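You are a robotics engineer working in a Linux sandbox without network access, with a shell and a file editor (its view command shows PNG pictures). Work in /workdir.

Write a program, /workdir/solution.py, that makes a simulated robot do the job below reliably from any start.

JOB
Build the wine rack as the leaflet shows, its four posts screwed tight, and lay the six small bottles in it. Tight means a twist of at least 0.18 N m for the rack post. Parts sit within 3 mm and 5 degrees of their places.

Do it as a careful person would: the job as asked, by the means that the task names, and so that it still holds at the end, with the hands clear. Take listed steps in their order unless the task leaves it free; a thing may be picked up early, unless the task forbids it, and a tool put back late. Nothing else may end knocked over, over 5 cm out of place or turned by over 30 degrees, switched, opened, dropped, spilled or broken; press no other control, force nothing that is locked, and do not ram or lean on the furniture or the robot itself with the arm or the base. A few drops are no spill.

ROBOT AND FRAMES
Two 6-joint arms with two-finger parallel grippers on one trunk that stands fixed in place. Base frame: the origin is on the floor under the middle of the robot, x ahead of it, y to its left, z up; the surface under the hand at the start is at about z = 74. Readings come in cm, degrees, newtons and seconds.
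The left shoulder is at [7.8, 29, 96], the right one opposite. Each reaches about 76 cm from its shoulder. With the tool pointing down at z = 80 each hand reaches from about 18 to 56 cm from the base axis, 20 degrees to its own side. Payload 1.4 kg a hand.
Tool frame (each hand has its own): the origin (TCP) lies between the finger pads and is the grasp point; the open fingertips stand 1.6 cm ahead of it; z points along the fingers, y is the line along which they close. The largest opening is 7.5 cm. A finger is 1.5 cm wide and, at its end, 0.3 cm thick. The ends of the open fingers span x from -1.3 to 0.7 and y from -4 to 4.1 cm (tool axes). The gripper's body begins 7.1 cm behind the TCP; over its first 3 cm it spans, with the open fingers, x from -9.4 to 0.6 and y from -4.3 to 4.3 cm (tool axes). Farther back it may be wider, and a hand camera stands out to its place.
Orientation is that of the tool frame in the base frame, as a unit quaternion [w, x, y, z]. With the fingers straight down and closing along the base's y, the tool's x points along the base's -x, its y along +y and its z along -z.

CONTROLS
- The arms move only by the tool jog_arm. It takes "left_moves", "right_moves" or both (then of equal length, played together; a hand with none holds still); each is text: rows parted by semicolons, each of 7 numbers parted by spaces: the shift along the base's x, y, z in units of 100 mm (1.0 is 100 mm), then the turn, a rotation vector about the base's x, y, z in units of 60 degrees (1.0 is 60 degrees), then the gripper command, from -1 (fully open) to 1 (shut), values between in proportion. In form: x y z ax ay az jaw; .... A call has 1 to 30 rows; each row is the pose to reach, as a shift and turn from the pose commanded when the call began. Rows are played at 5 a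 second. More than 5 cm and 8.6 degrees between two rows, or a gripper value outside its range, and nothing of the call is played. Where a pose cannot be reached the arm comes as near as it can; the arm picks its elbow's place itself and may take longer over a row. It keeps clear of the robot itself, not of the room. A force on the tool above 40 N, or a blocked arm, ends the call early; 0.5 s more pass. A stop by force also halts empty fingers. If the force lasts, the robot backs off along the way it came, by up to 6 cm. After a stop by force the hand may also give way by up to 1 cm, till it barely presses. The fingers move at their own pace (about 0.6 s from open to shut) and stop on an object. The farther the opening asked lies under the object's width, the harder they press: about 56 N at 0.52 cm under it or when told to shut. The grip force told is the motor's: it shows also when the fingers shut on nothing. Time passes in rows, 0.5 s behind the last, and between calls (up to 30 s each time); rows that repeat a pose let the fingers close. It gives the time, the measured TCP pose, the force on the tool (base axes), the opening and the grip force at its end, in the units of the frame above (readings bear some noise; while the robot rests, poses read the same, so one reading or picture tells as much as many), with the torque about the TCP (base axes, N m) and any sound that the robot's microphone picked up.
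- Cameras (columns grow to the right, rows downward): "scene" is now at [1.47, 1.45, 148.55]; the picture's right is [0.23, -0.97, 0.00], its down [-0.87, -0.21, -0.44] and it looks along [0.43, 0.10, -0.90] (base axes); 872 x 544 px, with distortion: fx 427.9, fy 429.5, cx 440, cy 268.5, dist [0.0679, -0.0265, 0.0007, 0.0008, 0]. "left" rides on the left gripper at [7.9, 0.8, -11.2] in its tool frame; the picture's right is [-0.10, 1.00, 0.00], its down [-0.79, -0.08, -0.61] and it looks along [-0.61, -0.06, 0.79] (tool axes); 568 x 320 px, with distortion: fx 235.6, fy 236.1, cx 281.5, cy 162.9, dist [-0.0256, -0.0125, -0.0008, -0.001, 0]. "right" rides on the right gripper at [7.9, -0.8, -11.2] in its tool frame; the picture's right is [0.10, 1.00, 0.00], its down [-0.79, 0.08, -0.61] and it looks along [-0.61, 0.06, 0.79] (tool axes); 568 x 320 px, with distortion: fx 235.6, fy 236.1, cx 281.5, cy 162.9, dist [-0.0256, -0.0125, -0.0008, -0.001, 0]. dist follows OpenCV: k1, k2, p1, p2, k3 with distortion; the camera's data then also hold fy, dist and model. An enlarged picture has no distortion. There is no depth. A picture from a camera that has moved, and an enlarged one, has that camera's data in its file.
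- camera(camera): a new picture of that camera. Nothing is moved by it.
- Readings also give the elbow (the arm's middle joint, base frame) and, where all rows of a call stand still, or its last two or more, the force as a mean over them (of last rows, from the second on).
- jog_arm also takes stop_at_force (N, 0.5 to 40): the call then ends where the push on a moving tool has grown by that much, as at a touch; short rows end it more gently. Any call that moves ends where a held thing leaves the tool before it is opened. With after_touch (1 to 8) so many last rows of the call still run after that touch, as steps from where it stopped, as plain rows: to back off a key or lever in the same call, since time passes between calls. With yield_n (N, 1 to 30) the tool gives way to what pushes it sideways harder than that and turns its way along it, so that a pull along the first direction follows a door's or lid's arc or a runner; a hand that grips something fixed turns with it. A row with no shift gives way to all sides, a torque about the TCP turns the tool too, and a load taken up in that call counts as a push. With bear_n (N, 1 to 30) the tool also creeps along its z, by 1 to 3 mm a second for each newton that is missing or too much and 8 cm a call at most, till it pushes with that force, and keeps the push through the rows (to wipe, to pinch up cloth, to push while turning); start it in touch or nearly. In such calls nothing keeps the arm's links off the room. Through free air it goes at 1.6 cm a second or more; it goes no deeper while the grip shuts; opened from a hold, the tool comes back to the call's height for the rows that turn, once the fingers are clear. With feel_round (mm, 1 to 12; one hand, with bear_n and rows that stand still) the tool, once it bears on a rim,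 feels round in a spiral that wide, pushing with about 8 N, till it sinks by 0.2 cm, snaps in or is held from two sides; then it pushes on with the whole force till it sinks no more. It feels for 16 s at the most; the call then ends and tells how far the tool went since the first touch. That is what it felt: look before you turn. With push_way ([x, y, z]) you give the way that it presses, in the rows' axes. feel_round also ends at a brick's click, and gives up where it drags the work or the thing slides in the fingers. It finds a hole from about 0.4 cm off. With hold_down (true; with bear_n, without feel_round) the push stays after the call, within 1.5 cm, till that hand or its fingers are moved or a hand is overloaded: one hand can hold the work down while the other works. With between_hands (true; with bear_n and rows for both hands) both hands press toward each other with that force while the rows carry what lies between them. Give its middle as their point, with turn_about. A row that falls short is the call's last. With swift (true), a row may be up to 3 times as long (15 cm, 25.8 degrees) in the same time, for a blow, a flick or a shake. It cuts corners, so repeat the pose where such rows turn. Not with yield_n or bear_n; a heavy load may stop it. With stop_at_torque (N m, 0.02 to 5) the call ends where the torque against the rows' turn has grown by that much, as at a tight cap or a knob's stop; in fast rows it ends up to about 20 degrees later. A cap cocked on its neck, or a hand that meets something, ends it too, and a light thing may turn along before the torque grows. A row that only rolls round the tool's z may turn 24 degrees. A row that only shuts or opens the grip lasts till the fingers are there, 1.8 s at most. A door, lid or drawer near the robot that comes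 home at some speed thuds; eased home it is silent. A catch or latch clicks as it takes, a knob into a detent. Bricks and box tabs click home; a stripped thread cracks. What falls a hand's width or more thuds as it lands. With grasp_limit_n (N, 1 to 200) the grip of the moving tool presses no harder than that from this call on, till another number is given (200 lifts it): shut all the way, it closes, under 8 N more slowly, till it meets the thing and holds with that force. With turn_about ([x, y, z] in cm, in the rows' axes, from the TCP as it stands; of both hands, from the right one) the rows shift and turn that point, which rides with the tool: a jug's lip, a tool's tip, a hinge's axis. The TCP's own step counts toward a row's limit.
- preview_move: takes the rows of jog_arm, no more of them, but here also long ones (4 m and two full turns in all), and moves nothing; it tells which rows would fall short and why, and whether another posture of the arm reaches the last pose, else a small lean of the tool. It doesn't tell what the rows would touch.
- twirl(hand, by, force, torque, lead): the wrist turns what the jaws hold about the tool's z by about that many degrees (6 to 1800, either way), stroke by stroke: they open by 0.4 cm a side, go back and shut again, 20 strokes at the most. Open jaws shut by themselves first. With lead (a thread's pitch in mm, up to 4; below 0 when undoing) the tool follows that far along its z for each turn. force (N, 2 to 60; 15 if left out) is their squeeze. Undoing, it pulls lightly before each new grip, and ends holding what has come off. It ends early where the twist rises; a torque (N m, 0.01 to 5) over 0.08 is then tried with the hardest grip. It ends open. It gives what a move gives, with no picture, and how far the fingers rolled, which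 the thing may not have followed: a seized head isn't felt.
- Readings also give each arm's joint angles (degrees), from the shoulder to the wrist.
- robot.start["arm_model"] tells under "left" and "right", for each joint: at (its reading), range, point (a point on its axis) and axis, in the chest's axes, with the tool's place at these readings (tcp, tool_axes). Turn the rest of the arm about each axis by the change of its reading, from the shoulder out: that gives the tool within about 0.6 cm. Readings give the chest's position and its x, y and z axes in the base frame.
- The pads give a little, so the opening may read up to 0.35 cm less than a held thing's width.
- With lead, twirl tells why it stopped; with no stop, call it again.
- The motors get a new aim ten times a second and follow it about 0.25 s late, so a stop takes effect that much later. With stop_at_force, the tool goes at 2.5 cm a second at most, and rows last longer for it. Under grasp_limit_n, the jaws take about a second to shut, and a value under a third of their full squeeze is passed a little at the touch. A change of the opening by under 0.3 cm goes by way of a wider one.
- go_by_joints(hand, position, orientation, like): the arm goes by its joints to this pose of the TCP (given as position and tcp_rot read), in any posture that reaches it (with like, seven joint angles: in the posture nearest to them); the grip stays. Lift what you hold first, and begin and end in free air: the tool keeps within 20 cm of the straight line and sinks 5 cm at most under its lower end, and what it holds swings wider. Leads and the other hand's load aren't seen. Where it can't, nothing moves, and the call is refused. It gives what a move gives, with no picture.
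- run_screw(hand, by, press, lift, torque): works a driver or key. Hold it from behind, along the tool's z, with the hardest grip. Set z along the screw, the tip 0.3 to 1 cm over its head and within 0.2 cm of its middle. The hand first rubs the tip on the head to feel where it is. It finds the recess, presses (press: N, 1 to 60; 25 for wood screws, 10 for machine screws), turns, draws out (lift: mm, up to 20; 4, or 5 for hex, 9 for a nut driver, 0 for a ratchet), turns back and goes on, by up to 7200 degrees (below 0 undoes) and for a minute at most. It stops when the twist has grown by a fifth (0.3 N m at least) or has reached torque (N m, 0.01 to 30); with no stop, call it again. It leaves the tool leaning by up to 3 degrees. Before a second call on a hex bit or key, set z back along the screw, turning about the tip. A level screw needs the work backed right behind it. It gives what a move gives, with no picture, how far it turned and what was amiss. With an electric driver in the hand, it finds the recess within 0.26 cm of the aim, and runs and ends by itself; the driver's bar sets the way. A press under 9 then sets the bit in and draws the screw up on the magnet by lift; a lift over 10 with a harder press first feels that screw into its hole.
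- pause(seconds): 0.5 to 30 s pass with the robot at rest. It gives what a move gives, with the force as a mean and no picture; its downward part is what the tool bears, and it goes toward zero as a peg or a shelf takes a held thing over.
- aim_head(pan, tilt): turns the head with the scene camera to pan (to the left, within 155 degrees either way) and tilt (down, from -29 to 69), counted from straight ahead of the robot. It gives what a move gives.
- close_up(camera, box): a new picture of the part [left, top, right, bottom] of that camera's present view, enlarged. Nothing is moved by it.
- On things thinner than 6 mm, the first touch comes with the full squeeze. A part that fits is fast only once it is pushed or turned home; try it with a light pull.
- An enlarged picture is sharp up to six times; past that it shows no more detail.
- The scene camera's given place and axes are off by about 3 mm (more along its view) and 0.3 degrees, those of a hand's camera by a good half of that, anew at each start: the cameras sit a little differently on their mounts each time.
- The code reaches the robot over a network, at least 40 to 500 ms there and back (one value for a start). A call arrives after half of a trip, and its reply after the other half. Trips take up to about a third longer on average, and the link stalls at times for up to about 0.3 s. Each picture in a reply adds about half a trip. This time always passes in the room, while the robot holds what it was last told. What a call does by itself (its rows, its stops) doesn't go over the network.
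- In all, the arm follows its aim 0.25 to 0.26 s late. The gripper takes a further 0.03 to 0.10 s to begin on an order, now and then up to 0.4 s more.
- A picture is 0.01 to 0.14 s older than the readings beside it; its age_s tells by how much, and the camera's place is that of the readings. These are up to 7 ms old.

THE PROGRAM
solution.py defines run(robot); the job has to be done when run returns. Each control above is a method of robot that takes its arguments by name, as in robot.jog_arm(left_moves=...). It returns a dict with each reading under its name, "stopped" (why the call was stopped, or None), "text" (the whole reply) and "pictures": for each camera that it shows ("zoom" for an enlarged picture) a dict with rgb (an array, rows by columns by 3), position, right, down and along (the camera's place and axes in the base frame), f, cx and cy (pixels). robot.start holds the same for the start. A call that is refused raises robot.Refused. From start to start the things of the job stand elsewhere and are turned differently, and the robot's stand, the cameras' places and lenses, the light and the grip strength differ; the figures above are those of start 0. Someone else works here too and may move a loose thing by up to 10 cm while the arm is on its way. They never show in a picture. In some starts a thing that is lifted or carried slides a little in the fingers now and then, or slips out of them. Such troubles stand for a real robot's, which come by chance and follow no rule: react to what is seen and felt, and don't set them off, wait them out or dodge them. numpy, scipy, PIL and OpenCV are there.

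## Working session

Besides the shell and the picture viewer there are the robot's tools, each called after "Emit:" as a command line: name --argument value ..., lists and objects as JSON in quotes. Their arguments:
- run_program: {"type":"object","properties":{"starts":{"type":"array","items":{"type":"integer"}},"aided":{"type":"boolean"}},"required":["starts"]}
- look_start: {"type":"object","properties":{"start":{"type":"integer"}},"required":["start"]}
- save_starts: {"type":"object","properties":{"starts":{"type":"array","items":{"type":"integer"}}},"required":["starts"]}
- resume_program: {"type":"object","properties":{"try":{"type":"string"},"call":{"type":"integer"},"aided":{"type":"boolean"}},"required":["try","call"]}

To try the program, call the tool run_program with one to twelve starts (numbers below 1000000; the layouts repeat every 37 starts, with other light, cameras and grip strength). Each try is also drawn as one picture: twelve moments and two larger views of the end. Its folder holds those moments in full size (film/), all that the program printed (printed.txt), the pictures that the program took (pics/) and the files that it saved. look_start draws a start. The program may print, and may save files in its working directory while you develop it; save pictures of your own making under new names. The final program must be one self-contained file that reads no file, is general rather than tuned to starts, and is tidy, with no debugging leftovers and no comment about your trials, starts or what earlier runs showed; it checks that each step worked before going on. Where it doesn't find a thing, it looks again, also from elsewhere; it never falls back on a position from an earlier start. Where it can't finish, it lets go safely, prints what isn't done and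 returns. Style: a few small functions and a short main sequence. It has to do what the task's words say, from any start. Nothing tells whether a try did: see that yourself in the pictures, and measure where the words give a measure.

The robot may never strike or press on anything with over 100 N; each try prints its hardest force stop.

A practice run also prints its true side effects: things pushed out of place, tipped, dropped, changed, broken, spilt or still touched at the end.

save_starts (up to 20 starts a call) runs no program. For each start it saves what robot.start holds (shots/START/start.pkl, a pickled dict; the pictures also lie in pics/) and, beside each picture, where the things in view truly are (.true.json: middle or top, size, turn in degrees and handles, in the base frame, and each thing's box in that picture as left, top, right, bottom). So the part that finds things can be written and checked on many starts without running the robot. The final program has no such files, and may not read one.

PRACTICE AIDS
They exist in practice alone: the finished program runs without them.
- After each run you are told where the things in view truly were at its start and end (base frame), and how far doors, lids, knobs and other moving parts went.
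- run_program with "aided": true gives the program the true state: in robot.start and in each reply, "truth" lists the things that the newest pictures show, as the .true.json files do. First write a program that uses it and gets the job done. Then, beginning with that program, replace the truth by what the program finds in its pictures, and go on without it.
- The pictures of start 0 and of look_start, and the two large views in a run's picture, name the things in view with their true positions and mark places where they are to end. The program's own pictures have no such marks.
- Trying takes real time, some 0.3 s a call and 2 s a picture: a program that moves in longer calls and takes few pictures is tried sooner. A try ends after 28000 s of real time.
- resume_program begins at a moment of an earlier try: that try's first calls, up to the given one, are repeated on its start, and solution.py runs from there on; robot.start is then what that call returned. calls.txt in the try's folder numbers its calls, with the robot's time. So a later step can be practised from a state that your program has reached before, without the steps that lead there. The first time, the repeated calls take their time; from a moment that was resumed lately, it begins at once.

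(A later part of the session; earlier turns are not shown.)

```bash
cd /workdir; cat src/d_find.py src/f_cell.py
```

```text
# ---------------------------------------------------------------- finding things

def level(P, flats):
    """Height of the surface under each point: the table, a board or the base."""
    z = np.full(P.shape[:-1], TABLE)
    for flat in flats:
        over = (np.abs(apply(inv(flat.T), P)[..., :2]) < flat.kind.size[:2] / 2).all(-1)
        z[over] = TABLE + (SLAB if flat.kind is BASE else flat.kind.size[2])
    return z


def table_middle(things, otherwise):
    """The y between the two boards, which lie left and right on the table."""
    ys = [t.middle[1] for t in things if t.kind is BOARD]
    return np.mean(ys) if len(ys) == 2 and 58 < abs(ys[0] - ys[1]) < 70 else otherwise


def facing(kind, T, eye):
    """Round things are turned about their axis so that their x points toward the eye."""
    return T @ turn('z', heading(((eye - T[..., :3, 3])[..., None, :] @ T[..., :3, :3])[..., 0, :])) if kind.round else T


def put_down(kind, rest, x, y, yaw, flats):
    """The pose that a thing takes there; one that lies across a board's edge is tilted."""
    T = shift(x, y, TABLE) @ turn('z', yaw)
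    if kind not in LOOSE:
        return T @ rest
    if kind.round and rest[2, 2] > 0.9:
        return shift(z=level(ring(T[:3, 3], 0.35 * kind.size[0], 8)[0], flats).max() - TABLE) @ T @ rest
    centres, radii = apply(rest, kind.balls[:, :3]), kind.balls[:, 3]
    lowest, weight = centres[:, 2] - radii, np.average(centres[:, 0], weights=radii ** 3)
    slopes = np.linspace(-0.15, 0.15, 31)
    lifts = (level(apply(T, centres), flats) - TABLE - lowest + lowest.min() - slopes[:, None] * centres[:, 0]).max(1)
    best = np.argmin(lifts + slopes * weight + 0.3 * np.abs(slopes))
    return T @ shift(z=lifts[best]) @ turn('y', -np.degrees(slopes[best])) @ rest


def paint_share(picture, kind, T):
    return np.prod([0.15 + 0.85 * picture.painted(colour, picture.pixels(P, T)) for colour, P in kind.paint.items()], 0)


def seeds(picture, P, D, n):
    """Rows of x, y and yaw that lay some level edge point (P, D) of a thing on some edge of the picture."""
    edge, angle = picture.edge_map
    v, u = RNG.choice(np.argwhere(edge & (picture.hidden == 0)), n).T
    k = RNG.choice(np.flatnonzero(np.abs(D[:, 2]) < 0.2), n)
    here, there = (picture.places(np.c_[u - d * np.sin(angle[v, u]), v + d * np.cos(angle[v, u])], TABLE + 0.4 + P[k, 2:]) for d in (0, 1))
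    yaw = heading(there - here) - heading(D[k]) + RNG.choice((0, 180), n)
    return np.c_[here[:, :2] - (turn('z', yaw)[:, :2, :3] @ P[k, :, None])[..., 0], yaw]


def guesses(picture, kind, rest, keep):
    """The likeliest x, y and yaw for a thing that rests in this way."""
    standing = kind.round and rest[2, 2] > 0.9
    P, D = Thing(kind, rest).edges(np.array([50.0, 0, 70]) if standing else np.array([-30.0 * (kind is LEAFLET), 0, 150]))
    scale, turning = picture.f / (picture.eye[2] - TABLE), 0 if standing else 115 / kind.size.max()

    def rate(X, count, width):
        T = facing(kind, shift(X[:, 0], X[:, 1], TABLE + 0.4) @ turn('z', X[:, 2]) @ rest, picture.eye)
        paint, some = paint_share(picture, kind, T), RNG.permutation(len(P))[:count]
        ok = paint > 0.35
        u = picture.pixels(P[some], T[ok])
        way = picture.pixels(P[some] + 0.1 * D[some], T[ok]) - u
        paint[ok] = picture.match(u, way[..., ::-1] * [-1, 1], width * scale) * paint[ok] ** 0.5
        return paint * ok

    if standing:
        X = picture.places(RNG.uniform(0, picture.size, (40000, 2)), TABLE)
    else:
        X = seeds(picture, apply(rest, P), D @ rest[:3, :3].T, 50000)
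    X = X[(X[:, 0] > 12 + kind.size[1] / 2) & (X[:, 0] < 82) & (np.abs(X[:, 1]) < 76 - kind.size[1] / 2)]
    for cells, count, width in ((200, 24, 0.6), (60, 50, 0.4), (30, 80, 0.25), (20, 110, 0.2), (keep, 150, 0.15)):
        scores = np.concatenate([rate(part, count, width) for part in np.array_split(X, 1 + len(X) // 3000)])
        X = X[np.argsort(-scores)[:20 * cells]]
        best = X[np.sort(np.unique(np.floor(X[:, :2] / 3) @ [1, 100], return_index=True)[1])[:cells]]
        X = np.repeat(best, 30, 0)
        X += RNG.normal(size=X.shape) * [width, width, width * turning] * (np.arange(len(X))[:, None] % 30) / 18
    return best


def sliding(cm, deg):
    """Covariance for a thing that may have slid on its surface."""
    return spread([cm, cm, 0.001], [0.005, 0.005, deg])


def leeway(thing, cm):
    """Covariance for a resting thing whose place is known to about so many cm."""
    if thing.kind.round and thing.T[2, 2] > 0.9:
        return spread([cm, cm, 0.1], [0.1, 0.1, 0.01])
    return spread([cm, cm, 0.1], [0.7, 0.7, 80 * cm / thing.kind.size.max()])


def refine(picture, thing, others, cov, reaches=(4, 3, 2, 1.5, 1.2)):
    """Fits one thing to a picture. Gives the share of its edges that are found, and the share that show."""
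    adjust([picture], [thing], others, [([thing], thing.middle, cov)], reaches)
    found, count = support([picture], [thing], others)
    return found, count / max(1, len(thing.edges(picture.eye)[0]))


def overlaps(thing, others):
    if thing.kind is BOARD:
        return any(t.kind is BOARD and norm(t.middle - thing.middle) < 25 for t in others)
    centres, radii = thing.balls
    return any((t.dist(centres, 3) < 0.5 * radii - 0.3).mean() > 0.08 for t in others if t.kind is not BOARD)


def gone(picture, thing, others):
    """Whether the picture shows the thing's place well, and the thing is not there."""
    if picture.f < 5 * norm(thing.middle - picture.eye):
        return False
    trial = Thing(thing.kind, thing.T)
    found, shown = refine(picture, trial, [t for t in others if t is not thing], spread(0.3, [0.5, 0.5, 2]))
    return shown > 0.6 and found < 0.42


def find(picture, known, kinds, strict=0.84):
    """Adds to known the things of these kinds that it lacks and that show in the picture.

    The wood's grain can look like a small thing, so that has to show about the share strict of its edges, a larger one less."""
    def lower(thing):
        level_pose = thing.T @ inv(rests[thing])
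        (x, y), yaw, u = level_pose[:2, 3], heading(level_pose[:3, 0]), picture.pixels(thing.middle[None])
        for _ in range(3 * (thing.kind is not LEAFLET)):
            thing.T = put_down(thing.kind, rests[thing], x, y, yaw, [t for t in known if t.kind in (BOARD, BASE) and t is not thing])
            x, y = picture.places(u, thing.middle[2])[0, :2] - thing.middle[:2] + [x, y]

    def merit(thing):
        if overlaps(thing, known) or abs(thing.middle[1] - table_middle(known, thing.middle[1])) > TABLE_HALF:
            return 0
        found, shown = refine(picture, thing, known, spread(0.4, 2 if thing.kind is LEAFLET else [0.3, 0.3, 2]))
        allowance = {BOTTLE: 0.22, TIE: 0, POST: 0.15 * (thing.middle[2] > TABLE + 4)}.get(thing.kind, 0.14)
        if thing.kind in LOOSE and found < strict - allowance:
            return 0
        return (0.3 + (found - 0.3) * min(1, 1.3 * shown)) * paint_share(picture, thing.kind, thing.T) ** 0.5

    def cover(thing):
        if thing.kind is LEAFLET:
            picture.hide(apply(thing.T, grid((-15, 15), (-21, 21), 0)))
        elif thing.kind in LOOSE:
            picture.hide_balls(*thing.balls)

    hidden = picture.hidden.copy()
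    for thing in known:
        cover(thing)
    for kind in [kind for kind in kinds for _ in range(2)]:
        lacking = kind.count - sum(t.kind is kind for t in known)
        rests = {Thing(kind, shift(x, y, TABLE + 0.4) @ turn('z', yaw) @ rest): rest
                 for rest in kind.rests * bool(lacking) for x, y, yaw in guesses(picture, kind, rest, 2 * lacking + 2)}
        for thing in rests:
            lower(thing)
        merits = {thing: merit(thing) for thing in rests}
        while lacking and merits and max(merits.values()) > (0.5 if kind in LOOSE else 0.4):
            best = max(merits, key=merits.get)
            before, merits[best] = merits[best], merit(best)
            if merits[best] >= before - 0.03:
                del merits[best]
                lower(best)
                known.append(best)
                cover(best)
                lacking -= 1
    picture.hidden = hidden


# ---------------------------------------------------------------- the cell: what is where, looking at it, and moving through it

FEW = 25


def block(name, size, T):
    return Thing(Kind(name, size, [Slab(size, 0.05)]), T)


class Cell:
    """things holds all that has been found; those that are built in are also in rack, and posts not yet tight also in slack.

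    misses holds the arm and the tool's pose of each grasp that has failed."""

    def __init__(self, robot):
        self.link = Link(robot)
        self.arms = [Arm(self.link, name) for name in SIDE]
        self.things, self.rack, self.slack, self.misses, self.wary, self.drags = [], [], [], [], True, 0
        self.fixed = [block('trunk', (40, 90, 30), shift(TRUNK_FRONT - 20, 0, TRUNK_TOP - 30)), block('neck', (16, 16, 70), shift(0, 0, 86))]
        self.fixed += [block('shoulder', (13, 13, 14), shift(6, y, 86)) for y in (-30, 30)]
        self.head, self.head_fix, self.lens = None, np.eye(4), robot.start['pictures']['scene']['dist']

    def all(self, *kinds):
        return [t for t in self.things if t.kind in kinds]

    def loose(self, kinds=LOOSE):
        return [t for t in self.all(*kinds) if t not in self.rack and all(t is not arm.held for arm in self.arms)]

    @property
    def base(self):
        return self.rack[0]

    def release(self, thing):
        """Counts the thing as loose again."""
        self.rack, self.slack = ([t for t in things if t is not thing] for things in (self.rack, self.slack))

    # -------- looking

    def head_boxes(self, points):
        u = (self.head.pixels(points) - self.head.centre) / self.head.f
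        r2 = (u ** 2).sum(1, keepdims=True).clip(0, 1.5)
        u = u * (1 + self.lens[0] * r2 + self.lens[1] * r2 ** 2) * self.head.f + self.head.centre
        return u.min(0), u.max(0)

    def head_picture(self, low, high):
        """An enlarged picture from the head that holds this box of its view, with the arms masked."""
        half = HEAD_VIEW * np.clip(((high - low) / HEAD_VIEW).max(), 0.22, 1) / 2
        middle = np.clip((low + high) / 2, half, HEAD_VIEW - half)
        picture = self.link.picture('scene', np.r_[middle - half, middle + half])
        picture.T = self.head_fix @ picture.T
        picture.hide_trunk()
        for arm in self.arms:
            picture.hide_balls(*arm.balls(arm.q, arm.width))
        return picture

    def close_up(self, things, margin=12):
        low, high = self.head_boxes(np.vstack([t.balls[0] for t in things]))
        return self.head_picture(low - margin, high + margin)

    def overview(self):
        """The whole table from the head, with both arms out of the way."""
        for arm in self.arms:
            self.park(arm)
        low, high = np.clip(self.head_boxes(grid((18, 84), (-78, 78), TABLE)), 0, HEAD_VIEW)
        size = HEAD_VIEW * (high[0] - low[0] + 24) / 3 / HEAD_VIEW[0]
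        corners = grid(np.linspace(low[0], high[0] - size[0], 3), (high[1] - size[1], high[1] - 2 * size[1] + 10))
        return mosaic([self.head_picture(corner, corner + size) for corner in corners])

    def look(self, arm, again=True):
        """Takes a picture with the hand's camera and learns from the things in it where the hand truly is."""
        picture, T = arm.picture(HAND_VIEW), arm.T
        riders = {rider: inv(T) @ rider.T for rider in (picture, arm.held) if rider}
        landmarks = [t for t in self.things if t is not arm.held and t.dist(T[:3, 3], 40) < 40]
        doubt, fits = arm.pose_doubt()[1], []

        def ride(tool):
            for rider, mount in riders.items():
                rider.T = tool @ mount

        for cov in (1.5 * doubt, 3 * doubt + spread(0.8, 1.2), 3 * doubt + spread(0.8, 1.2)):
            ride(inv(search([picture], landmarks, self.things, T[:3, 3], cov)) @ T)
            after = adjust([picture], landmarks, self.things, [(riders, T[:3, 3], cov)])[1]
            found, count = support([picture], landmarks, self.things)
            fits.append((found - 20 / max(1, count), picture.T @ inv(riders[picture]), after))
            ride(T)
            if fits[-1][0] > 0.68:
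                break
        share, seen, after = max(fits, key=lambda fit: fit[0])
        if share > 0.5:
            arm.learn(seen, after)
            ride(seen)
            arm.carry()
        elif again:
            self.link('pause', seconds=1.5)
            arm.carry()
            return self.look(arm, False)
        return picture, share > 0.5

    def track(self, pictures, things, cov, centre=None):
        """Fits things, as one body, to pictures. Gives the share of their edges that are found, and how many show."""
        centre, before = things[0].middle if centre is None else centre, [t.T for t in things]
        motion = search(pictures, things, self.things, centre, cov)
        for thing in things:
            thing.T = motion @ thing.T
        adjust(pictures, things, self.things, [(things, centre, cov)])
        share, count = support(pictures, things, self.things)
        if share < 0.5 or count < FEW:
            for thing, T in zip(things, before):
                thing.T = T
        return share, count

    # -------- moving

    def gaps(self, centres, radii, skip=()):
        """For the table and each obstacle, how far each set of balls keeps from it."""
        low, high = centres.reshape(-1, 3).min(0) - 9, centres.reshape(-1, 3).max(0) + 9
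        gaps = {None: (centres[..., 2] - TABLE - radii).min(-1)}
        for thing in self.fixed + self.things:
            reach = np.abs(thing.T[:3, :3]) @ thing.kind.size / 2
            if thing not in skip and (thing.middle + reach > low).all() and (thing.middle - reach < high).all():
                gaps[thing] = (thing.dist(centres, 9.0) - radii).min(-1)
        return gaps

    def clearance(self, arm, q):
        return np.min(list(self.gaps(*arm.balls(q, loaded=True), [arm.held]).values()), 0)

    def route(self, arm, goal):
        """Joint angles to pass through to the goal, clear of everything."""
        ends = np.array([arm.q, goal])
        tight = self.clearance(arm, ends)
        weight = np.array([1, 1, 0.8, 0.5, 0.45, 0.3])

        def free(a, b):
            q = np.linspace(a, b, 2 + int(np.abs((b - a) * weight).sum() / 2))
            need = np.minimum(2.2, (tight - 0.3 + 0.05 * np.abs((q[:, None] - ends) * weight).sum(-1)).min(1))
            return (self.clearance(arm, q) > need).all()

        def grow(tree, target):
            near = min(tree, key=lambda path: norm((path[-1] - target) * weight))
            q = near[-1] + (target - near[-1]) * min(1, 20 / norm((target - near[-1]) * weight))
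            if free(near[-1], q):
                tree.append(near + [q])
                return tree[-1]

        if free(*ends):
            return [goal]
        trees = [[ends[0]]], [[goal]]
        for k in range(1200):
            target = ends[0] + RNG.uniform() * (goal - ends[0]) + RNG.normal(size=6) * RNG.uniform(5, 20 + k / 10) - [0, 8, 4, 0, 0, 0]
            new = grow(trees[k % 2], np.clip(target, LOWEST + 6, HIGHEST - 6))
            if new:
                other = min(trees[1 - k % 2], key=lambda path: norm((path[-1] - new[-1]) * weight))
                if free(new[-1], other[-1]):
                    path = (new + other[::-1])[::1 - 2 * (k % 2)]
                    break
        else:
            raise Trouble(f'no free way for the {arm.name} arm')
        for _ in range(25):
            i, j = np.sort(RNG.integers(len(path) - 1, size=2))
            a, b = (path[k] + RNG.uniform() * (path[k + 1] - path[k]) for k in (i, j))
            if i < j and free(a, b):
                path[i + 1:j + 1] = [a, b]
        return path[1:]

    def travel(self, arm, goal):
        for other in self.arms:
            if other is not arm and np.abs(goal - PARK).max() > 1:
                self.park(other)
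        if arm.astray:
            arm.resync()
        path = self.route(arm, goal)
        arm.forget_posture(norm(goal - arm.q))
        arm.follow(path, rest=4)
        if arm.astray or np.abs(goal - arm.q).max() > 5:
            arm.resync()
        if np.abs(goal - arm.q).max() > 2.5:
            arm.follow([goal], rest=3)

    def park(self, arm):
        if not arm.parked:
            self.travel(arm, PARK)


# ---------------------------------------------------------------- taking stock

ALL_KINDS = (BASE, LEAFLET, BOARD, *LOOSE)
LOOKOUTS = ((30, 8, 82, 82, 90, 45), (-25, 20, 70, 80, 100, -65), (5, 38, 46, 82, 80, -105))
MORE_LOOKOUTS = ((-15, 35, 47, 82, 90, 110), (-55, 10, 80, 82, 90, -70), (25, 30, 56, 82, 90, -112))


def lacking(cell):
    return [kind for kind in ALL_KINDS if len(cell.all(kind)) < kind.count]


def weed(cell, picture, built=()):
    """Forgets the loose things, and these built ones, that are not where the picture should show them. Gives them."""
    lost = [t for t in (*cell.loose(), *cell.slack, *built) if gone(picture, t, cell.things)]
    for thing in lost:
        cell.release(thing)
        cell.things.remove(thing)
    return lost


def look_around(cell, view, anyway=()):
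    """Looks down on the table from above all things, for those that the head's view lacks; last, makes do with fainter finds."""
    pictures = [view]
    for lookouts, arm, k in itertools.product((LOOKOUTS, MORE_LOOKOUTS), cell.arms, range(3)):
        if lookouts is anyway or lacking(cell):
            cell.travel(arm, np.array(lookouts[k], float))
            picture, placed = cell.look(arm)
            if placed:
                pictures.append(picture)
                for some in pictures[::-1] if weed(cell, picture) else [picture]:
                    find(some, cell.things, lacking(cell))
    for strict, picture in itertools.product((0.75, 0.6), pictures):
        if lacking(cell):
            sure = list(cell.things)
            find(picture, cell.things, lacking(cell), strict)
            cell.things = [t for t in cell.things if t in sure or not any(gone(other, t, cell.things) for other in pictures)]


def get_ready(cell):
    """Clears the head's view, finds everything, and learns how the cameras and the joints err."""
    for arm in cell.arms:
        arm.resync()
        arm.push([arm.aim + [0, -12, 0, -8, 0, 0], np.r_[PARK[0], -12, 100, 70, PARK[4:]], PARK], 4)
    cell.link('aim_head', pan=0, tilt=60)
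    cell.head = cell.link.picture('scene', (0, 0, *HEAD_VIEW))
    view = cell.overview()
    find(view, cell.things, ALL_KINDS)
    parts, given = cell.all(BASE, *LOOSE), view.T
    adjust([view], parts, cell.things, [([view], view.eye, spread([0.02, 0.02, 0.4], [0.3, 0.3, 0.01]))]
           + [([t], t.middle, sliding(1, 2)) for t in parts], (3, 2, 1.5, 1.2))
    for thing in cell.all(BOARD, LEAFLET):
        cell.track([view], [thing], sliding(1.2, 1))
    cell.head_fix = view.T @ inv(given)
    cell.head.T = cell.head_fix @ cell.head.T
    look_around(cell, view, anyway=LOOKOUTS)
    if not cell.all(BASE):
        raise Trouble('the base was not found')
    cell.rack = cell.all(BASE)


def survey(cell):
    """Finds out anew where everything is; what the head does not see well is taken to be where it was."""
    view = cell.overview()
    if not any(cell.track([view], cell.rack, sliding(cm, 3 * cm))[0] > 0.6 for cm in (0.5, 2, 5, 5, 8, 8)):
        raise Trouble('the rack was not found')
    for board in cell.all(BOARD):
        cell.track([view], [board], sliding(0.4, 1))
    weed(cell, view)
    before = cell.loose()
    cell.things = [t for t in cell.things if t not in before]
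    find(view, cell.things, lacking(cell))
    for thing in before:
        if thing.kind in lacking(cell) and not overlaps(thing, cell.things):
            cell.things.append(thing)
    look_around(cell, view)
```

```bash
cd /workdir; cat src/e_arm.py src/g_plan.py
```

```text
# ---------------------------------------------------------------- the robot

PARK = np.array([-125, 8, 78, 80, 90, 0.0])
LAG = np.array([0.45, 1.3, 1.0, 1.0, 0.9, 0.9])
BOTTLE_SAG = np.array([0, 1.5, 1.2, 10, 10, 0])
POSTURE, WIDE, EMPTY = 0.4, 7.5, 0.4
LEANS = np.linspace(-10, 10, 21)
HEAD_VIEW, HAND_VIEW, GRIP_VIEW = np.array([872, 544]), (0, 0, 568, 320), (100, 32, 470, 242)


class Link:
    """Calls the robot's controls and keeps the newest readings."""

    def __init__(self, robot):
        self.robot, self.now = robot, robot.start

    def __call__(self, control, **arguments):
        try:
            reply = getattr(self.robot, control)(**arguments)
        except self.robot.Refused as why:
            raise Trouble(f'{control} was refused: {why}') from None
        self.now = {**self.now, **reply}
        return reply

    def picture(self, camera, box):
        shot = next(iter(self('close_up', camera=camera, box=[int(v) for v in box])['pictures'].values()))
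        T = shift(*shot['position'])
        T[:3, :3] = Rotation.from_matrix(np.c_[shot['right'], shot['down'], shot['along']]).as_matrix()
        return Picture(shot['rgb'], T, shot['f'], (shot['cx'], shot['cy']))


def finger_section(z):
    """A finger's least x and its thickness at z (tool axes)."""
    return np.interp(z, [-6.5, -2.5, 1.6], [-9.4, -3.6, -0.8]), np.interp(z, [-6.5, -2.5, 1.6], [2.4, 1.1, 0.3])


@functools.cache
def hand_balls(side, width):
    """Balls that fill the hand (tool frame); those far from the pads include some slack."""
    balls = []
    for z in (1.45, 0.7, -0.2, -1.2, -2.4, -3.7, -5.0, -6.3):
        back, thick = finger_section(z)
        r = thick / 2
        for x in np.linspace(0.7 - r, back + r, int((0.7 - back) / max(0.8, 2 * r)) + 2):
            balls += [(x, way * (width / 2 + r), z, 1.2 * r) for way in (-1, 1)]
    balls += [(x, y, -8.7, 2.0) for x in (-0.7, -3.2, -5.6, -8.1) for y in (-3, -1, 1, 3)]
    balls += [(-4.4, 0, z, 3.8) for z in (-12, -15, -18)] + [(x, 0.5 * side, -13, 1.7) for x in (1, 3.5, 6)]
    return np.array(balls + [(8.8, 0.8 * side, -12.3, 2.4)])


LINK_BALLS = {0: np.array([(0, 0, z, 6) for z in (20, 26)], float),
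              1: np.array([(x, 0, 1 + x / 5, 5.5) for x in (5, 10, 15, 20)]),
              2: np.array([(0, 0, 0, 5), (3.7, 0, 1, 4.5)]),
              3: np.array([(0, 0, 0, 4), (0, 0, 4, 4.5), (0, 0, 7, 3.5)])}


class Arm:
    """One arm. Its joints truly stand at reading + offset, and their friction makes them stop short of their aim."""

    def __init__(self, link, name):
        self.link, self.name, self.side = link, name, SIDE[name]
        self.aim, self.jaw, self.way = self.reading, WIDE, np.ones(6)
        self.lag, self.sag = LAG.copy(), np.zeros(6)
        self.held, self.grip, self.astray = None, None, False
        # The hand starts turned by some degrees from its reading, but only some millimetres beside it.
        causes = np.eye(15)
        causes[12:, :6] = -jacobian(self.side, self.reading)[:3]
        causes *= [0.7, 0.8, 0.8, 3.5, 2, 2.5, *[POSTURE] * 6, 0.5, 0.6, 0.4]
        self.errors, self.doubt = np.zeros(15), causes @ causes.T

    @property
    def reading(self):
        return np.delete(self.link.now[f'{self.name}_joint angles'], 2)

    @property
    def offset(self):
        return self.errors[:6] + self.errors[6:12]

    @property
    def q(self):
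        return self.reading + self.offset

    @property
    def T(self):
        return shift(*self.errors[12:]) @ forward(self.side, self.q)

    @property
    def width(self):
        return self.link.now[f'{self.name}_width']

    @property
    def torque(self):
        return self.link.now[f'{self.name}_torque']

    @property
    def parked(self):
        return np.abs(self.q - PARK).max() < 8

    def reach(self, T):
        """Joint angles for tool poses, and their margin from the limits."""
        q = inverse(self.side, shift(*-self.errors[12:]) @ T)
        return q, np.minimum(q - self.offset - LOWEST, HIGHEST - q + self.offset).min(-1)

    def nearest(self, T):
        """Like reach, but where a pose is just out of reach the tool leans a little."""
        poses = T.reshape(-1, 4, 4)
        ahead = shift(*poses[:, :3, 3].T) @ turn('z', -self.side * self.reach(poses)[0][:, 0])
        q, margin = self.reach(ahead @ turn('y', LEANS[:, None]) @ inv(ahead) @ poses)
        best = (margin.clip(max=0.5) - 0.1 * np.abs(LEANS[:, None])).argmax(0), np.arange(len(poses))
        return q[best].reshape(*T.shape[:-2], 6), margin[best]

    def joints(self, T):
        q, margin = self.nearest(T)
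        if margin.min() < -0.5:
            raise Trouble(f'out of the {self.name} arm\'s reach')
        return q

    def balls(self, q, width=None, loaded=False):
        """Centres (one set for each row of q) and radii of the balls that fill arm, hand and load."""
        frames = links(self.side, q)
        hand = hand_balls(self.side, round(max(self.width, self.jaw) if width is None else width, 1))
        parts = [(frames[k], balls) for k, balls in LINK_BALLS.items()] + [(frames[-1], hand)]
        if loaded and self.held:
            parts.append((frames[-1] @ self.grip, self.held.kind.balls))
        return np.concatenate([apply(T, b[:, :3]) for T, b in parts], -2) + self.errors[12:], np.concatenate([b[:, 3] for _, b in parts])

    # -------- moving

    def rows(self, aims):
        moves = between(forward(self.side, self.aim), forward(self.side, np.array(aims))) / TWIST_UNITS / [10, 10, 10, 60, 60, 60]
        return ';'.join(' '.join(f'{v:.5f}' for v in (*row, 1 - 2 * self.jaw / WIDE)) for row in moves)

    def paced(self, aims, pace):
        """The aims with more between them, so that no row goes farther than pace cm."""
        out = [self.aim]
        for aim in np.clip(aims, LOWEST, HIGHEST):
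            way = forward(self.side, np.linspace(out[-1], aim, 9))
            cm, deg = apart(way[:-1], way[1:])
            rows = max(8 * cm.max() / pace, max(8 * deg.max(), np.abs(aim - out[-1]).max()) / min(8.2, 3 * pace))
            out += list(np.linspace(out[-1], aim, 2 + int(rows))[1:])
        return out[1:]

    def play(self, aims, pace=3.0, **options):
        """Sends the motors through these aims. Gives why the arm stopped early, or None."""
        aims = self.paced(aims, pace)
        while aims:
            turns = apart(forward(self.side, self.aim), forward(self.side, np.array(aims[:30])))[1]
            count = int(np.cumprod(turns < 168).sum())
            reply = self.link('jog_arm', **{f'{self.name}_moves': self.rows(aims[:count])}, **options)
            self.aim, aims = self.reading if reply['stopped'] else aims[count - 1], aims[count:]
            self.astray |= 'out of reach' in reply['text']
            self.carry()
            if reply['stopped']:
                return reply['stopped']

    def push(self, aims, pace=3.0, **options):
        stopped = self.play(aims, pace, **options)
        if stopped:
            raise Trouble(f'the {self.name} arm was stopped: {stopped}')

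    def carry(self):
        if self.held:
            self.held.T = self.T @ self.grip

    def load(self, q):
        """How far the motors have to aim beyond q to bear what the hand holds; only a bottle weighs enough to tell."""
        if not self.held or self.held.kind is not BOTTLE:
            return 0
        heights = (forward(self.side, q + np.eye(7, 6)) @ self.grip @ shift(z=7))[:, 2, 3]
        return BOTTLE_SAG * (heights[:6] - heights[6])

    def leads(self, path):
        """Aims that take the joints along the path in spite of their friction and load."""
        aims, last, lead = [], self.q, self.aim - self.reading
        for q in path:
            moving = np.abs(q - last) > 0.1
            self.way = np.where(moving, np.sign(q - last), self.way)
            lead, last = np.where(moving, self.sag + self.load(q) + self.lag * self.way, lead), np.where(moving, q, last)
            aims.append(q - self.offset + lead)
        return aims

    def follow(self, path, pace=3.0, free=True, rest=1):
        """Takes the joints along a path. Where that ends in free air, what they lack tells of their friction and load."""
        moving = np.abs(np.array(path) - self.q).max(0) > 0.1
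        aims = self.leads(path)
        self.push(aims + aims[-1:] * rest, pace)
        if free:
            error = np.clip(path[-1] - self.q, -1, 1) * moving
            self.sag = np.clip(self.sag + 0.5 * error, -3, 3)
            self.lag = np.clip(self.lag + 0.25 * error * self.way + 0.05 * (LAG - self.lag), 0.4 * LAG, 1.8 * LAG)

    def glide(self, T, pace=1.0, free=True):
        """Takes the tool along a straight line."""
        self.follow(self.joints(straight(self.T, T, pace, 2.5 * pace)), 1.5 * pace + 2, free)

    def withdraw(self, T):
        """Takes the tool along a straight line, as far as it reaches."""
        q, margin = self.nearest(straight(self.T, T))
        self.follow(q[:max(1, np.cumprod(margin > -2).sum())], 3.5)

    def settle(self, T, within, tries=3):
        """Corrects the tool's pose till it is near enough; height counts half."""
        for _ in range(tries):
            if norm((T - self.T)[:3, 3] * [1, 1, 0.5]) < within and apart(T, self.T)[1] < 8 * within:
                return
            self.glide(T)

    def wiggle(self, T, size, rows=16):
        """Aims at T while each joint swings across its friction by some degrees more."""
        aim = self.joints(T) - self.offset + self.sag
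        swing = np.sin(2 * np.pi * np.arange(1, rows + 1)[:, None] / [4.3, 5.2, 6.1, 4.7, 3.9, 7.3] + RNG.uniform(0, 6.3, 6))
        self.push([*(aim + swing * (self.lag + size * np.array([1, 1, 1, 1.7, 1.7, 3]))), aim], 4.5)

    def relax(self):
        """Stops pressing."""
        self.push([self.reading + self.sag])

    def set_jaw(self, width, **options):
        self.jaw = float(np.clip(width, 0, WIDE))
        self.push([self.aim] * 3, **options)

    def resync(self):
        """Makes the motors' aim known again."""
        now = self.link.now
        self.link('go_by_joints', hand=self.name, position=now[f'{self.name}_position'], orientation=now[f'{self.name}_tcp_rot'],
                  like=now[f'{self.name}_joint angles'])
        self.aim, self.sag, self.astray = np.delete(now[f'{self.name}_joint angles'], 2), np.zeros(6), False

    # -------- the joints' errors: a lasting part, one that changes with the posture, and a shift of the whole arm

    def forget_posture(self, degrees):
        keep = np.r_[np.ones(6), np.full(6, np.exp(-degrees / 40)), np.ones(3)]
        self.errors *= keep
        self.doubt = self.doubt * np.outer(keep, keep) + np.diag(1 - keep ** 2) * POSTURE ** 2

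    def pose_doubt(self):
        H = np.c_[np.tile(jacobian(self.side, self.q), 2), np.eye(6, 3)]
        return H, H @ self.doubt @ H.T + spread(0.03, 0.05)

    def learn(self, T, cov):
        """Takes in that the tool was seen at T."""
        for _ in range(2):
            H, before = self.pose_doubt()
            gain = self.doubt @ H.T @ inv(before)
            self.errors += gain @ between(self.T, T)
        after = inv(inv(before) + inv(cov + spread(0.1, 0.2)))
        self.doubt -= gain @ (before - after) @ gain.T
        self.carry()

    def picture(self, box):
        """What the hand's camera sees in this box of its view, with the robot masked."""
        picture = self.link.picture(self.name, box)
        picture.T = self.T @ inv(forward(self.side, self.reading)) @ picture.T
        picture.hide_trunk()
        for way in (-1, 1):
            for ends in ((1.7, -2.5), (-2.5, -7.1)):
                picture.hide(apply(self.T, np.array([
                    (x, way * (self.width / 2 + y), z) for z in ends for back, thick in [finger_section(z)] for x in (0.7, back) for y in (0, thick)])))
        picture.hide(apply(self.T, grid((0.8, -9.4), (-4.4, 4.4), (-6.9, -10.1))))
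        return picture


# ---------------------------------------------------------------- planning how a thing gets to its place

APPROACH, LIFT = 7.0, 5.0
RELAY, BLOCKED, UNCHECKED, HARD = 3.0, 10.0, 1.0, 5.0


class Grasp(NamedTuple):
    """The tool's pose in the thing's frame, what lies between the pads, and whether the thing can be built in like this."""
    G: np.ndarray
    width: float
    cost: float
    final: bool = False


def round_grasp(height, tilt, roll, back=0.0):
    """tilt is counted from the thing's top; with roll 0 the camera is on the side of its top."""
    return shift(back, 0, height) @ turn('y', 180 + tilt) @ turn('z', roll)


def bar_grasps(width, floor, places):
    """Across a bar, with the fingertips at the height floor; places holds x, cost and final."""
    grasps = []
    for (x, cost, final), tilt in itertools.product(places, (0, -15, 15, -30, 30, -45)):
        G = turn('y', 180 + tilt)
        lowest = apply(G, grid((-0.8, 0.7), 0, 1.6))[:, 2].min()
        grasps.append(Grasp(shift(x, 0, floor - lowest) @ G, width, cost + (tilt / 30) ** 2, final))
    return grasps


RAIL_GRASPS = bar_grasps(2.0, 0.7, [(-3.75, 0, True), (3.75, 0, True), (-10.6, 3, False), (10.6, 3, False)])
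GRASPS = {
    BOTTLE_RAIL: RAIL_GRASPS,
    NECK_RAIL: RAIL_GRASPS,
    TIE: bar_grasps(2.4, 0.15, [(0, 0, True), (-2.5, 0.8, True), (2.5, 0.8, True), (-5.5, 2, False), (5.5, 2, False)]),
    POST: [Grasp(round_grasp(5.2, 15, 180), 2.5, 0, True)]
    + [Grasp(round_grasp(5.2, tilt, roll), 2.5, 0.3) for tilt in (0, 35, 50) for roll in (0, 180)]
    + [Grasp(round_grasp(5.8, 63, 180), 2.5, 2)]
    + [Grasp(round_grasp(4.5, tilt, roll, 0.7), 2.5, 1) for tilt in (50, 65, 80, 100, 125) for roll in (0, 180)]
    + [Grasp(round_grasp(6.0, tilt, 180, 0.7), 2.5, 2) for tilt in (65, 80)]
    + [Grasp(round_grasp(8.5, tilt, 180, 0.7), 0.8, 4) for tilt in (65, 80, 100)],
    BOTTLE: [Grasp(round_grasp(7.5, tilt, roll), 5.0, abs(tilt - 65) / 60, True) for tilt in (42, 52, 62, 90, 115) for roll in (0, 180)]
    + [Grasp(round_grasp(1.4, tilt, roll, 0.3), 5.0, 2) for tilt in (120, 140) for roll in (0, 180)]
    + [Grasp(round_grasp(16, tilt, roll), 2.45, 1.5) for tilt, roll in ((0, 0), (30, 180), (60, 180), (90, 0))],
    STUD: [Grasp(round_grasp(3.5, tilt, 180), 0.8, abs(tilt - 15) / 40) for tilt in (0, 15, 35)]}


class Step(NamedTuple):
    """The arm takes the thing with the tool at source and lets go of it at goal. blockers would be in the way."""
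    cost: float
    arm: Arm
    thing: Thing
    grasp: Grasp
    source: np.ndarray
    goal: np.ndarray
    final: bool
    blockers: list


def strain(margin):
    return np.where(margin > 2, 2.5 * np.exp(-margin.clip(0) / 6), np.inf)


def judge(cell, arm, thing, T, grasp, sweep=1, opening=1.4):
    """Cost of each symmetric way to hold the thing at T, and for each the loose things in the way.

    With sweep, so many ways in a row have to be free."""
    tools = T @ thing.kind.symmetries @ grasp.G
    ways = np.stack([tools @ shift(z=-d) for d in np.linspace(0, APPROACH, 4)] + [shift(z=d) @ tools for d in (LIFT / 2, LIFT)], 1)
    q, margin = arm.reach(ways)
    centres, radii = arm.balls(q, grasp.width + opening)
    gaps = {t: gap.min(1) for t, gap in cell.gaps(centres, radii, [thing]).items()}
    if thing is not arm.held:
        gaps[thing] = (Thing(thing.kind, T).dist(centres[:, :4], 7.0) - radii).min((1, 2)) + 0.3
    # The robot keeps its arms off the trunk by their readings, not by where they truly are.
    as_read = (cell.fixed[0].dist(arm.balls(q - arm.offset, grasp.width + opening)[0] - arm.errors[12:]) - radii).min((1, 2))
    costs, blocked = strain(margin.min(1)) + BLOCKED * np.exp(-as_read.clip(-0.5) / 0.6), {}
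    for cm, deg in (apart(tool, tools) for other, tool in cell.misses if other is arm):
        costs += 1.5 * ((cm < 3) & (deg < 25))
    lifted = apply(shift(z=np.linspace(0, LIFT, 4)) @ T, thing.kind.balls[:, :3])
    crowding = [t for t, gap in cell.gaps(lifted, thing.kind.balls[:, 3], [thing]).items() if gap.min() < -0.6 and t in cell.loose()]
    for other, gap in gaps.items():
        if other is None or other is thing or other.kind in (BOARD, BASE):
            costs += np.where(gap > -0.05, 0.3 * np.exp(-gap.clip(0) / 0.5), np.inf)
        elif other in cell.loose():
            blocked[other] = gap < 0.2
            costs += np.where(blocked[other], BLOCKED, 3 * np.exp(-gap.clip(0) / 0.6))
        else:
            gap = gap - (1 if other.kind is LEAFLET else 0 if other in cell.rack else 0.3)
            costs += np.where(gap > 0.1, 3 * np.exp(-gap.clip(0) / 0.6), np.inf)
    worst = np.argmax([np.roll(costs, k) for k in range(sweep)], 0)
    worst = (np.arange(len(costs)) - worst) % len(costs)
    return costs[worst] + BLOCKED * len(crowding), [crowding + [t for t in blocked if blocked[t][k]] for k in worst]


def rough_costs(arm, kind, poses):
    """For each pose and grasp, a guess at the cost that heeds only the arm's reach and the table."""
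    tools = poses[:, None, None] @ kind.symmetries @ np.array([g.G for g in GRASPS[kind]])[:, None]
    hand = hand_balls(arm.side, 4.0)[::3]
    above = (tools[..., 2, :3] @ hand[:, :3].T - hand[:, 3]).min(-1) + tools[..., 2, 3] > TABLE - 0.3
    costs = np.full(above.shape, np.inf)
    costs[above] = strain(np.minimum(arm.reach(tools[above])[1], arm.reach(shift(z=LIFT) @ tools[above])[1]))
    return costs.min(-1) + UNCHECKED


def free_spots(cell, thing, rests, count):
    """Poses in which the thing may be put down, on the boards, near them or on the base, and their costs."""
    flats, kind, n = cell.all(BOARD, BASE), thing.kind, 10 * count
    corners = np.vstack([apply(t.T, grid((-1, 1), (-1, 1), 0) * t.kind.size / 2) for t in flats])
    low, high = corners.min(0) - [2, 11, 0], corners.max(0) + [5, 11, 0]
    place, yaw = RNG.uniform(low, high, (n, 3)), RNG.uniform(0, 360, n)
    place[::3, 1], yaw[::2] = RNG.normal(cell.base.middle[1], 10, len(place[::3])), np.round(yaw[::2] / 90) * 90
    place[:, 2] = level(place, flats)
    T = shift(*place.T) @ turn('z', yaw) @ np.array(rests)[RNG.integers(len(rests), size=n)]
    centres, radii = apply(T, kind.balls[:, :3]), kind.balls[:, 3]
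    foot = np.concatenate([centres[:, ::2] + d for d in grid((-1, 1), (-1, 1), 0) * (0.5 + 0.4 * kind.size[1])], 1)
    rise, outer = level(foot, flats) - place[:, 2:], norm((foot - place[:, None])[..., :2], axis=-1) > max(7, 0.25 * kind.size[0])
    firm = (((rise == 0) | (rise < 0) & outer) & ((foot > low) & (foot < high))[..., :2].all(-1)).all(1)
    T, centres = T[firm], centres[firm]
    gap = (norm(centres[:, :, None] - apply(cell.base.T, STUDS + UP * 3), axis=-1).min(2) - radii).min(1)
    gap = np.min([gap] + [g for t, g in cell.gaps(centres, radii, [thing, *flats]).items() if t], 0)
    T, gap = T[gap > 1.5][:count], gap[gap > 1.5][:count]
    return T, np.exp(-gap / 4) + 1.5 * (T[:, 2, 2] < 0.5) + norm(T[:, :3, 3] - thing.middle, axis=1) / 60


def cheapest_chain(costs, first_spot, first_goal):
    """costs[pose, hold] lists the starts, then the spots for regrasping, then the goals.

    Gives the least cost and the chain of (pose, hold), each pair of which is one carry."""
    starts, spots, goals = np.split(costs, [first_spot, first_goal])
    so_far, chains, best = starts.min(0), [[(s, h)] for h, s in enumerate(starts.argmin(0))], (np.inf, [])
    for _ in range(3):
        total = so_far + goals
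        goal, hold = np.unravel_index(total.argmin(), total.shape)
        if total.min() < best[0]:
            best = total.min(), chains[hold] + [(first_goal + goal, hold)]
        if not len(spots):
            break
        down = so_far + spots
        up, came = down.min(1, keepdims=True) + spots + RELAY, down.argmin(1)
        so_far, chains = up.min(0), [chains[came[s]] + [(first_spot + s, came[s]), (first_spot + s, h)] for h, s in enumerate(up.argmin(0))]
    return best


def starting_poses(thing):
    """A bar may also be taken as if it were rolled a little: the pads turn it to fit."""
    rolls = np.array([0] if thing.kind.round else [0, -12, 12, -24, 24])
    return thing.T @ shift(z=np.abs(rolls) / 30) @ turn('x', rolls), np.abs(rolls) / 3


def first_step(cell, thing, goals, goal_costs, final, relays, limit):
    """The first carry of the cheapest way to one of the goals, or None. Only the holds that look best are judged in full."""
    kind, (starts, start_costs) = thing.kind, starting_poses(thing)
    spots, spot_costs = free_spots(cell, thing, kind.rests[:1 + kind.round], relays) if relays else (np.zeros((0, 4, 4)), [])
    poses, holds = np.concatenate([starts, spots, goals]), list(itertools.product(cell.arms, GRASPS[kind]))
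    first_spot, first_goal = len(starts), len(starts) + len(spots)
    extra = (np.r_[start_costs, spot_costs, goal_costs][:, None] + [grasp.cost for _, grasp in holds]) / 2
    extra[first_goal:, [final and not grasp.final for _, grasp in holds]] = np.inf
    costs, judged = np.hstack([rough_costs(arm, kind, poses) for arm in cell.arms]) + extra, {}
    while True:
        total, chain = cheapest_chain(costs, first_spot, first_goal)
        fresh = [link for link in chain if link not in judged]
        if total >= limit:
            return None
        if not fresh:
            break
        pose, hold = min(fresh, key=lambda link: first_spot <= link[0] < first_goal)
        arm, grasp = holds[hold]
        ways, blockers = judge(cell, arm, thing, poses[pose], grasp, 7 if final and kind is POST and pose >= first_goal else 1)
        judged[pose, hold] = poses[pose] @ kind.symmetries[ways.argmin()], blockers[ways.argmin()]
        costs[pose, hold] = ways.min() + extra[pose, hold]
        if len(judged) % 100 == 0:
            costs += [[2.0 * ((p, h) not in judged) for h in range(len(holds))] for p in range(len(poses))]
    (arm, grasp), (source, here), (goal, there) = holds[chain[0][1]], judged[chain[0]], judged[chain[1]]
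    return Step(total, arm, thing, grasp, source, goal, final and len(chain) == 2, here + there + judged[chain[-1]][1])


def best_step(cell, things, goals, goal_costs=None, final=True):
    """The best next carry for getting one of the things to one of the goals."""
    best, goal_costs = None, np.zeros(len(goals)) if goal_costs is None else goal_costs
    for relays, thing in itertools.product((0, 150, 500), things * bool(len(goals))):
        if not best or best.cost > {0: 0, 150: RELAY + 4 * UNCHECKED, 500: 2 * BLOCKED}[relays]:
            best = first_step(cell, thing, goals, goal_costs, final, relays, best.cost if best else 4 * BLOCKED) or best
    if not best:
        raise Trouble(f'no way to move a {things[0].kind.name}')
    return best


def step_aside(cell, thing):
    """A carry that takes the thing away from where it is, and keeps it from the rack and the strip between the boards."""
    spots, costs = free_spots(cell, thing, thing.kind.rests[:1 + (thing.T[2, 2] < 0.5 and thing.kind.round)], 400)
    sideways = np.abs(apply(spots, thing.kind.balls[:, :3])[..., 1] - building_site(cell)[1, 3]).min(1)
    ok = (sideways > 22) & (norm(spots[:, :3, 3] - thing.T[:3, 3], axis=1) > 10)
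    crowding = 4 * np.exp((22 - sideways) / 8) * (thing.kind is BOTTLE)
    return best_step(cell, [thing], spots[ok], (2 * costs + crowding)[ok], final=False)


def building_site(cell):
    """Where both arms reach the base well: crosswise between the boards, its y pointing away from the robot."""
    return shift(37.5, table_middle(cell.things, cell.base.middle[1]), TABLE) @ turn('z', -90)
```

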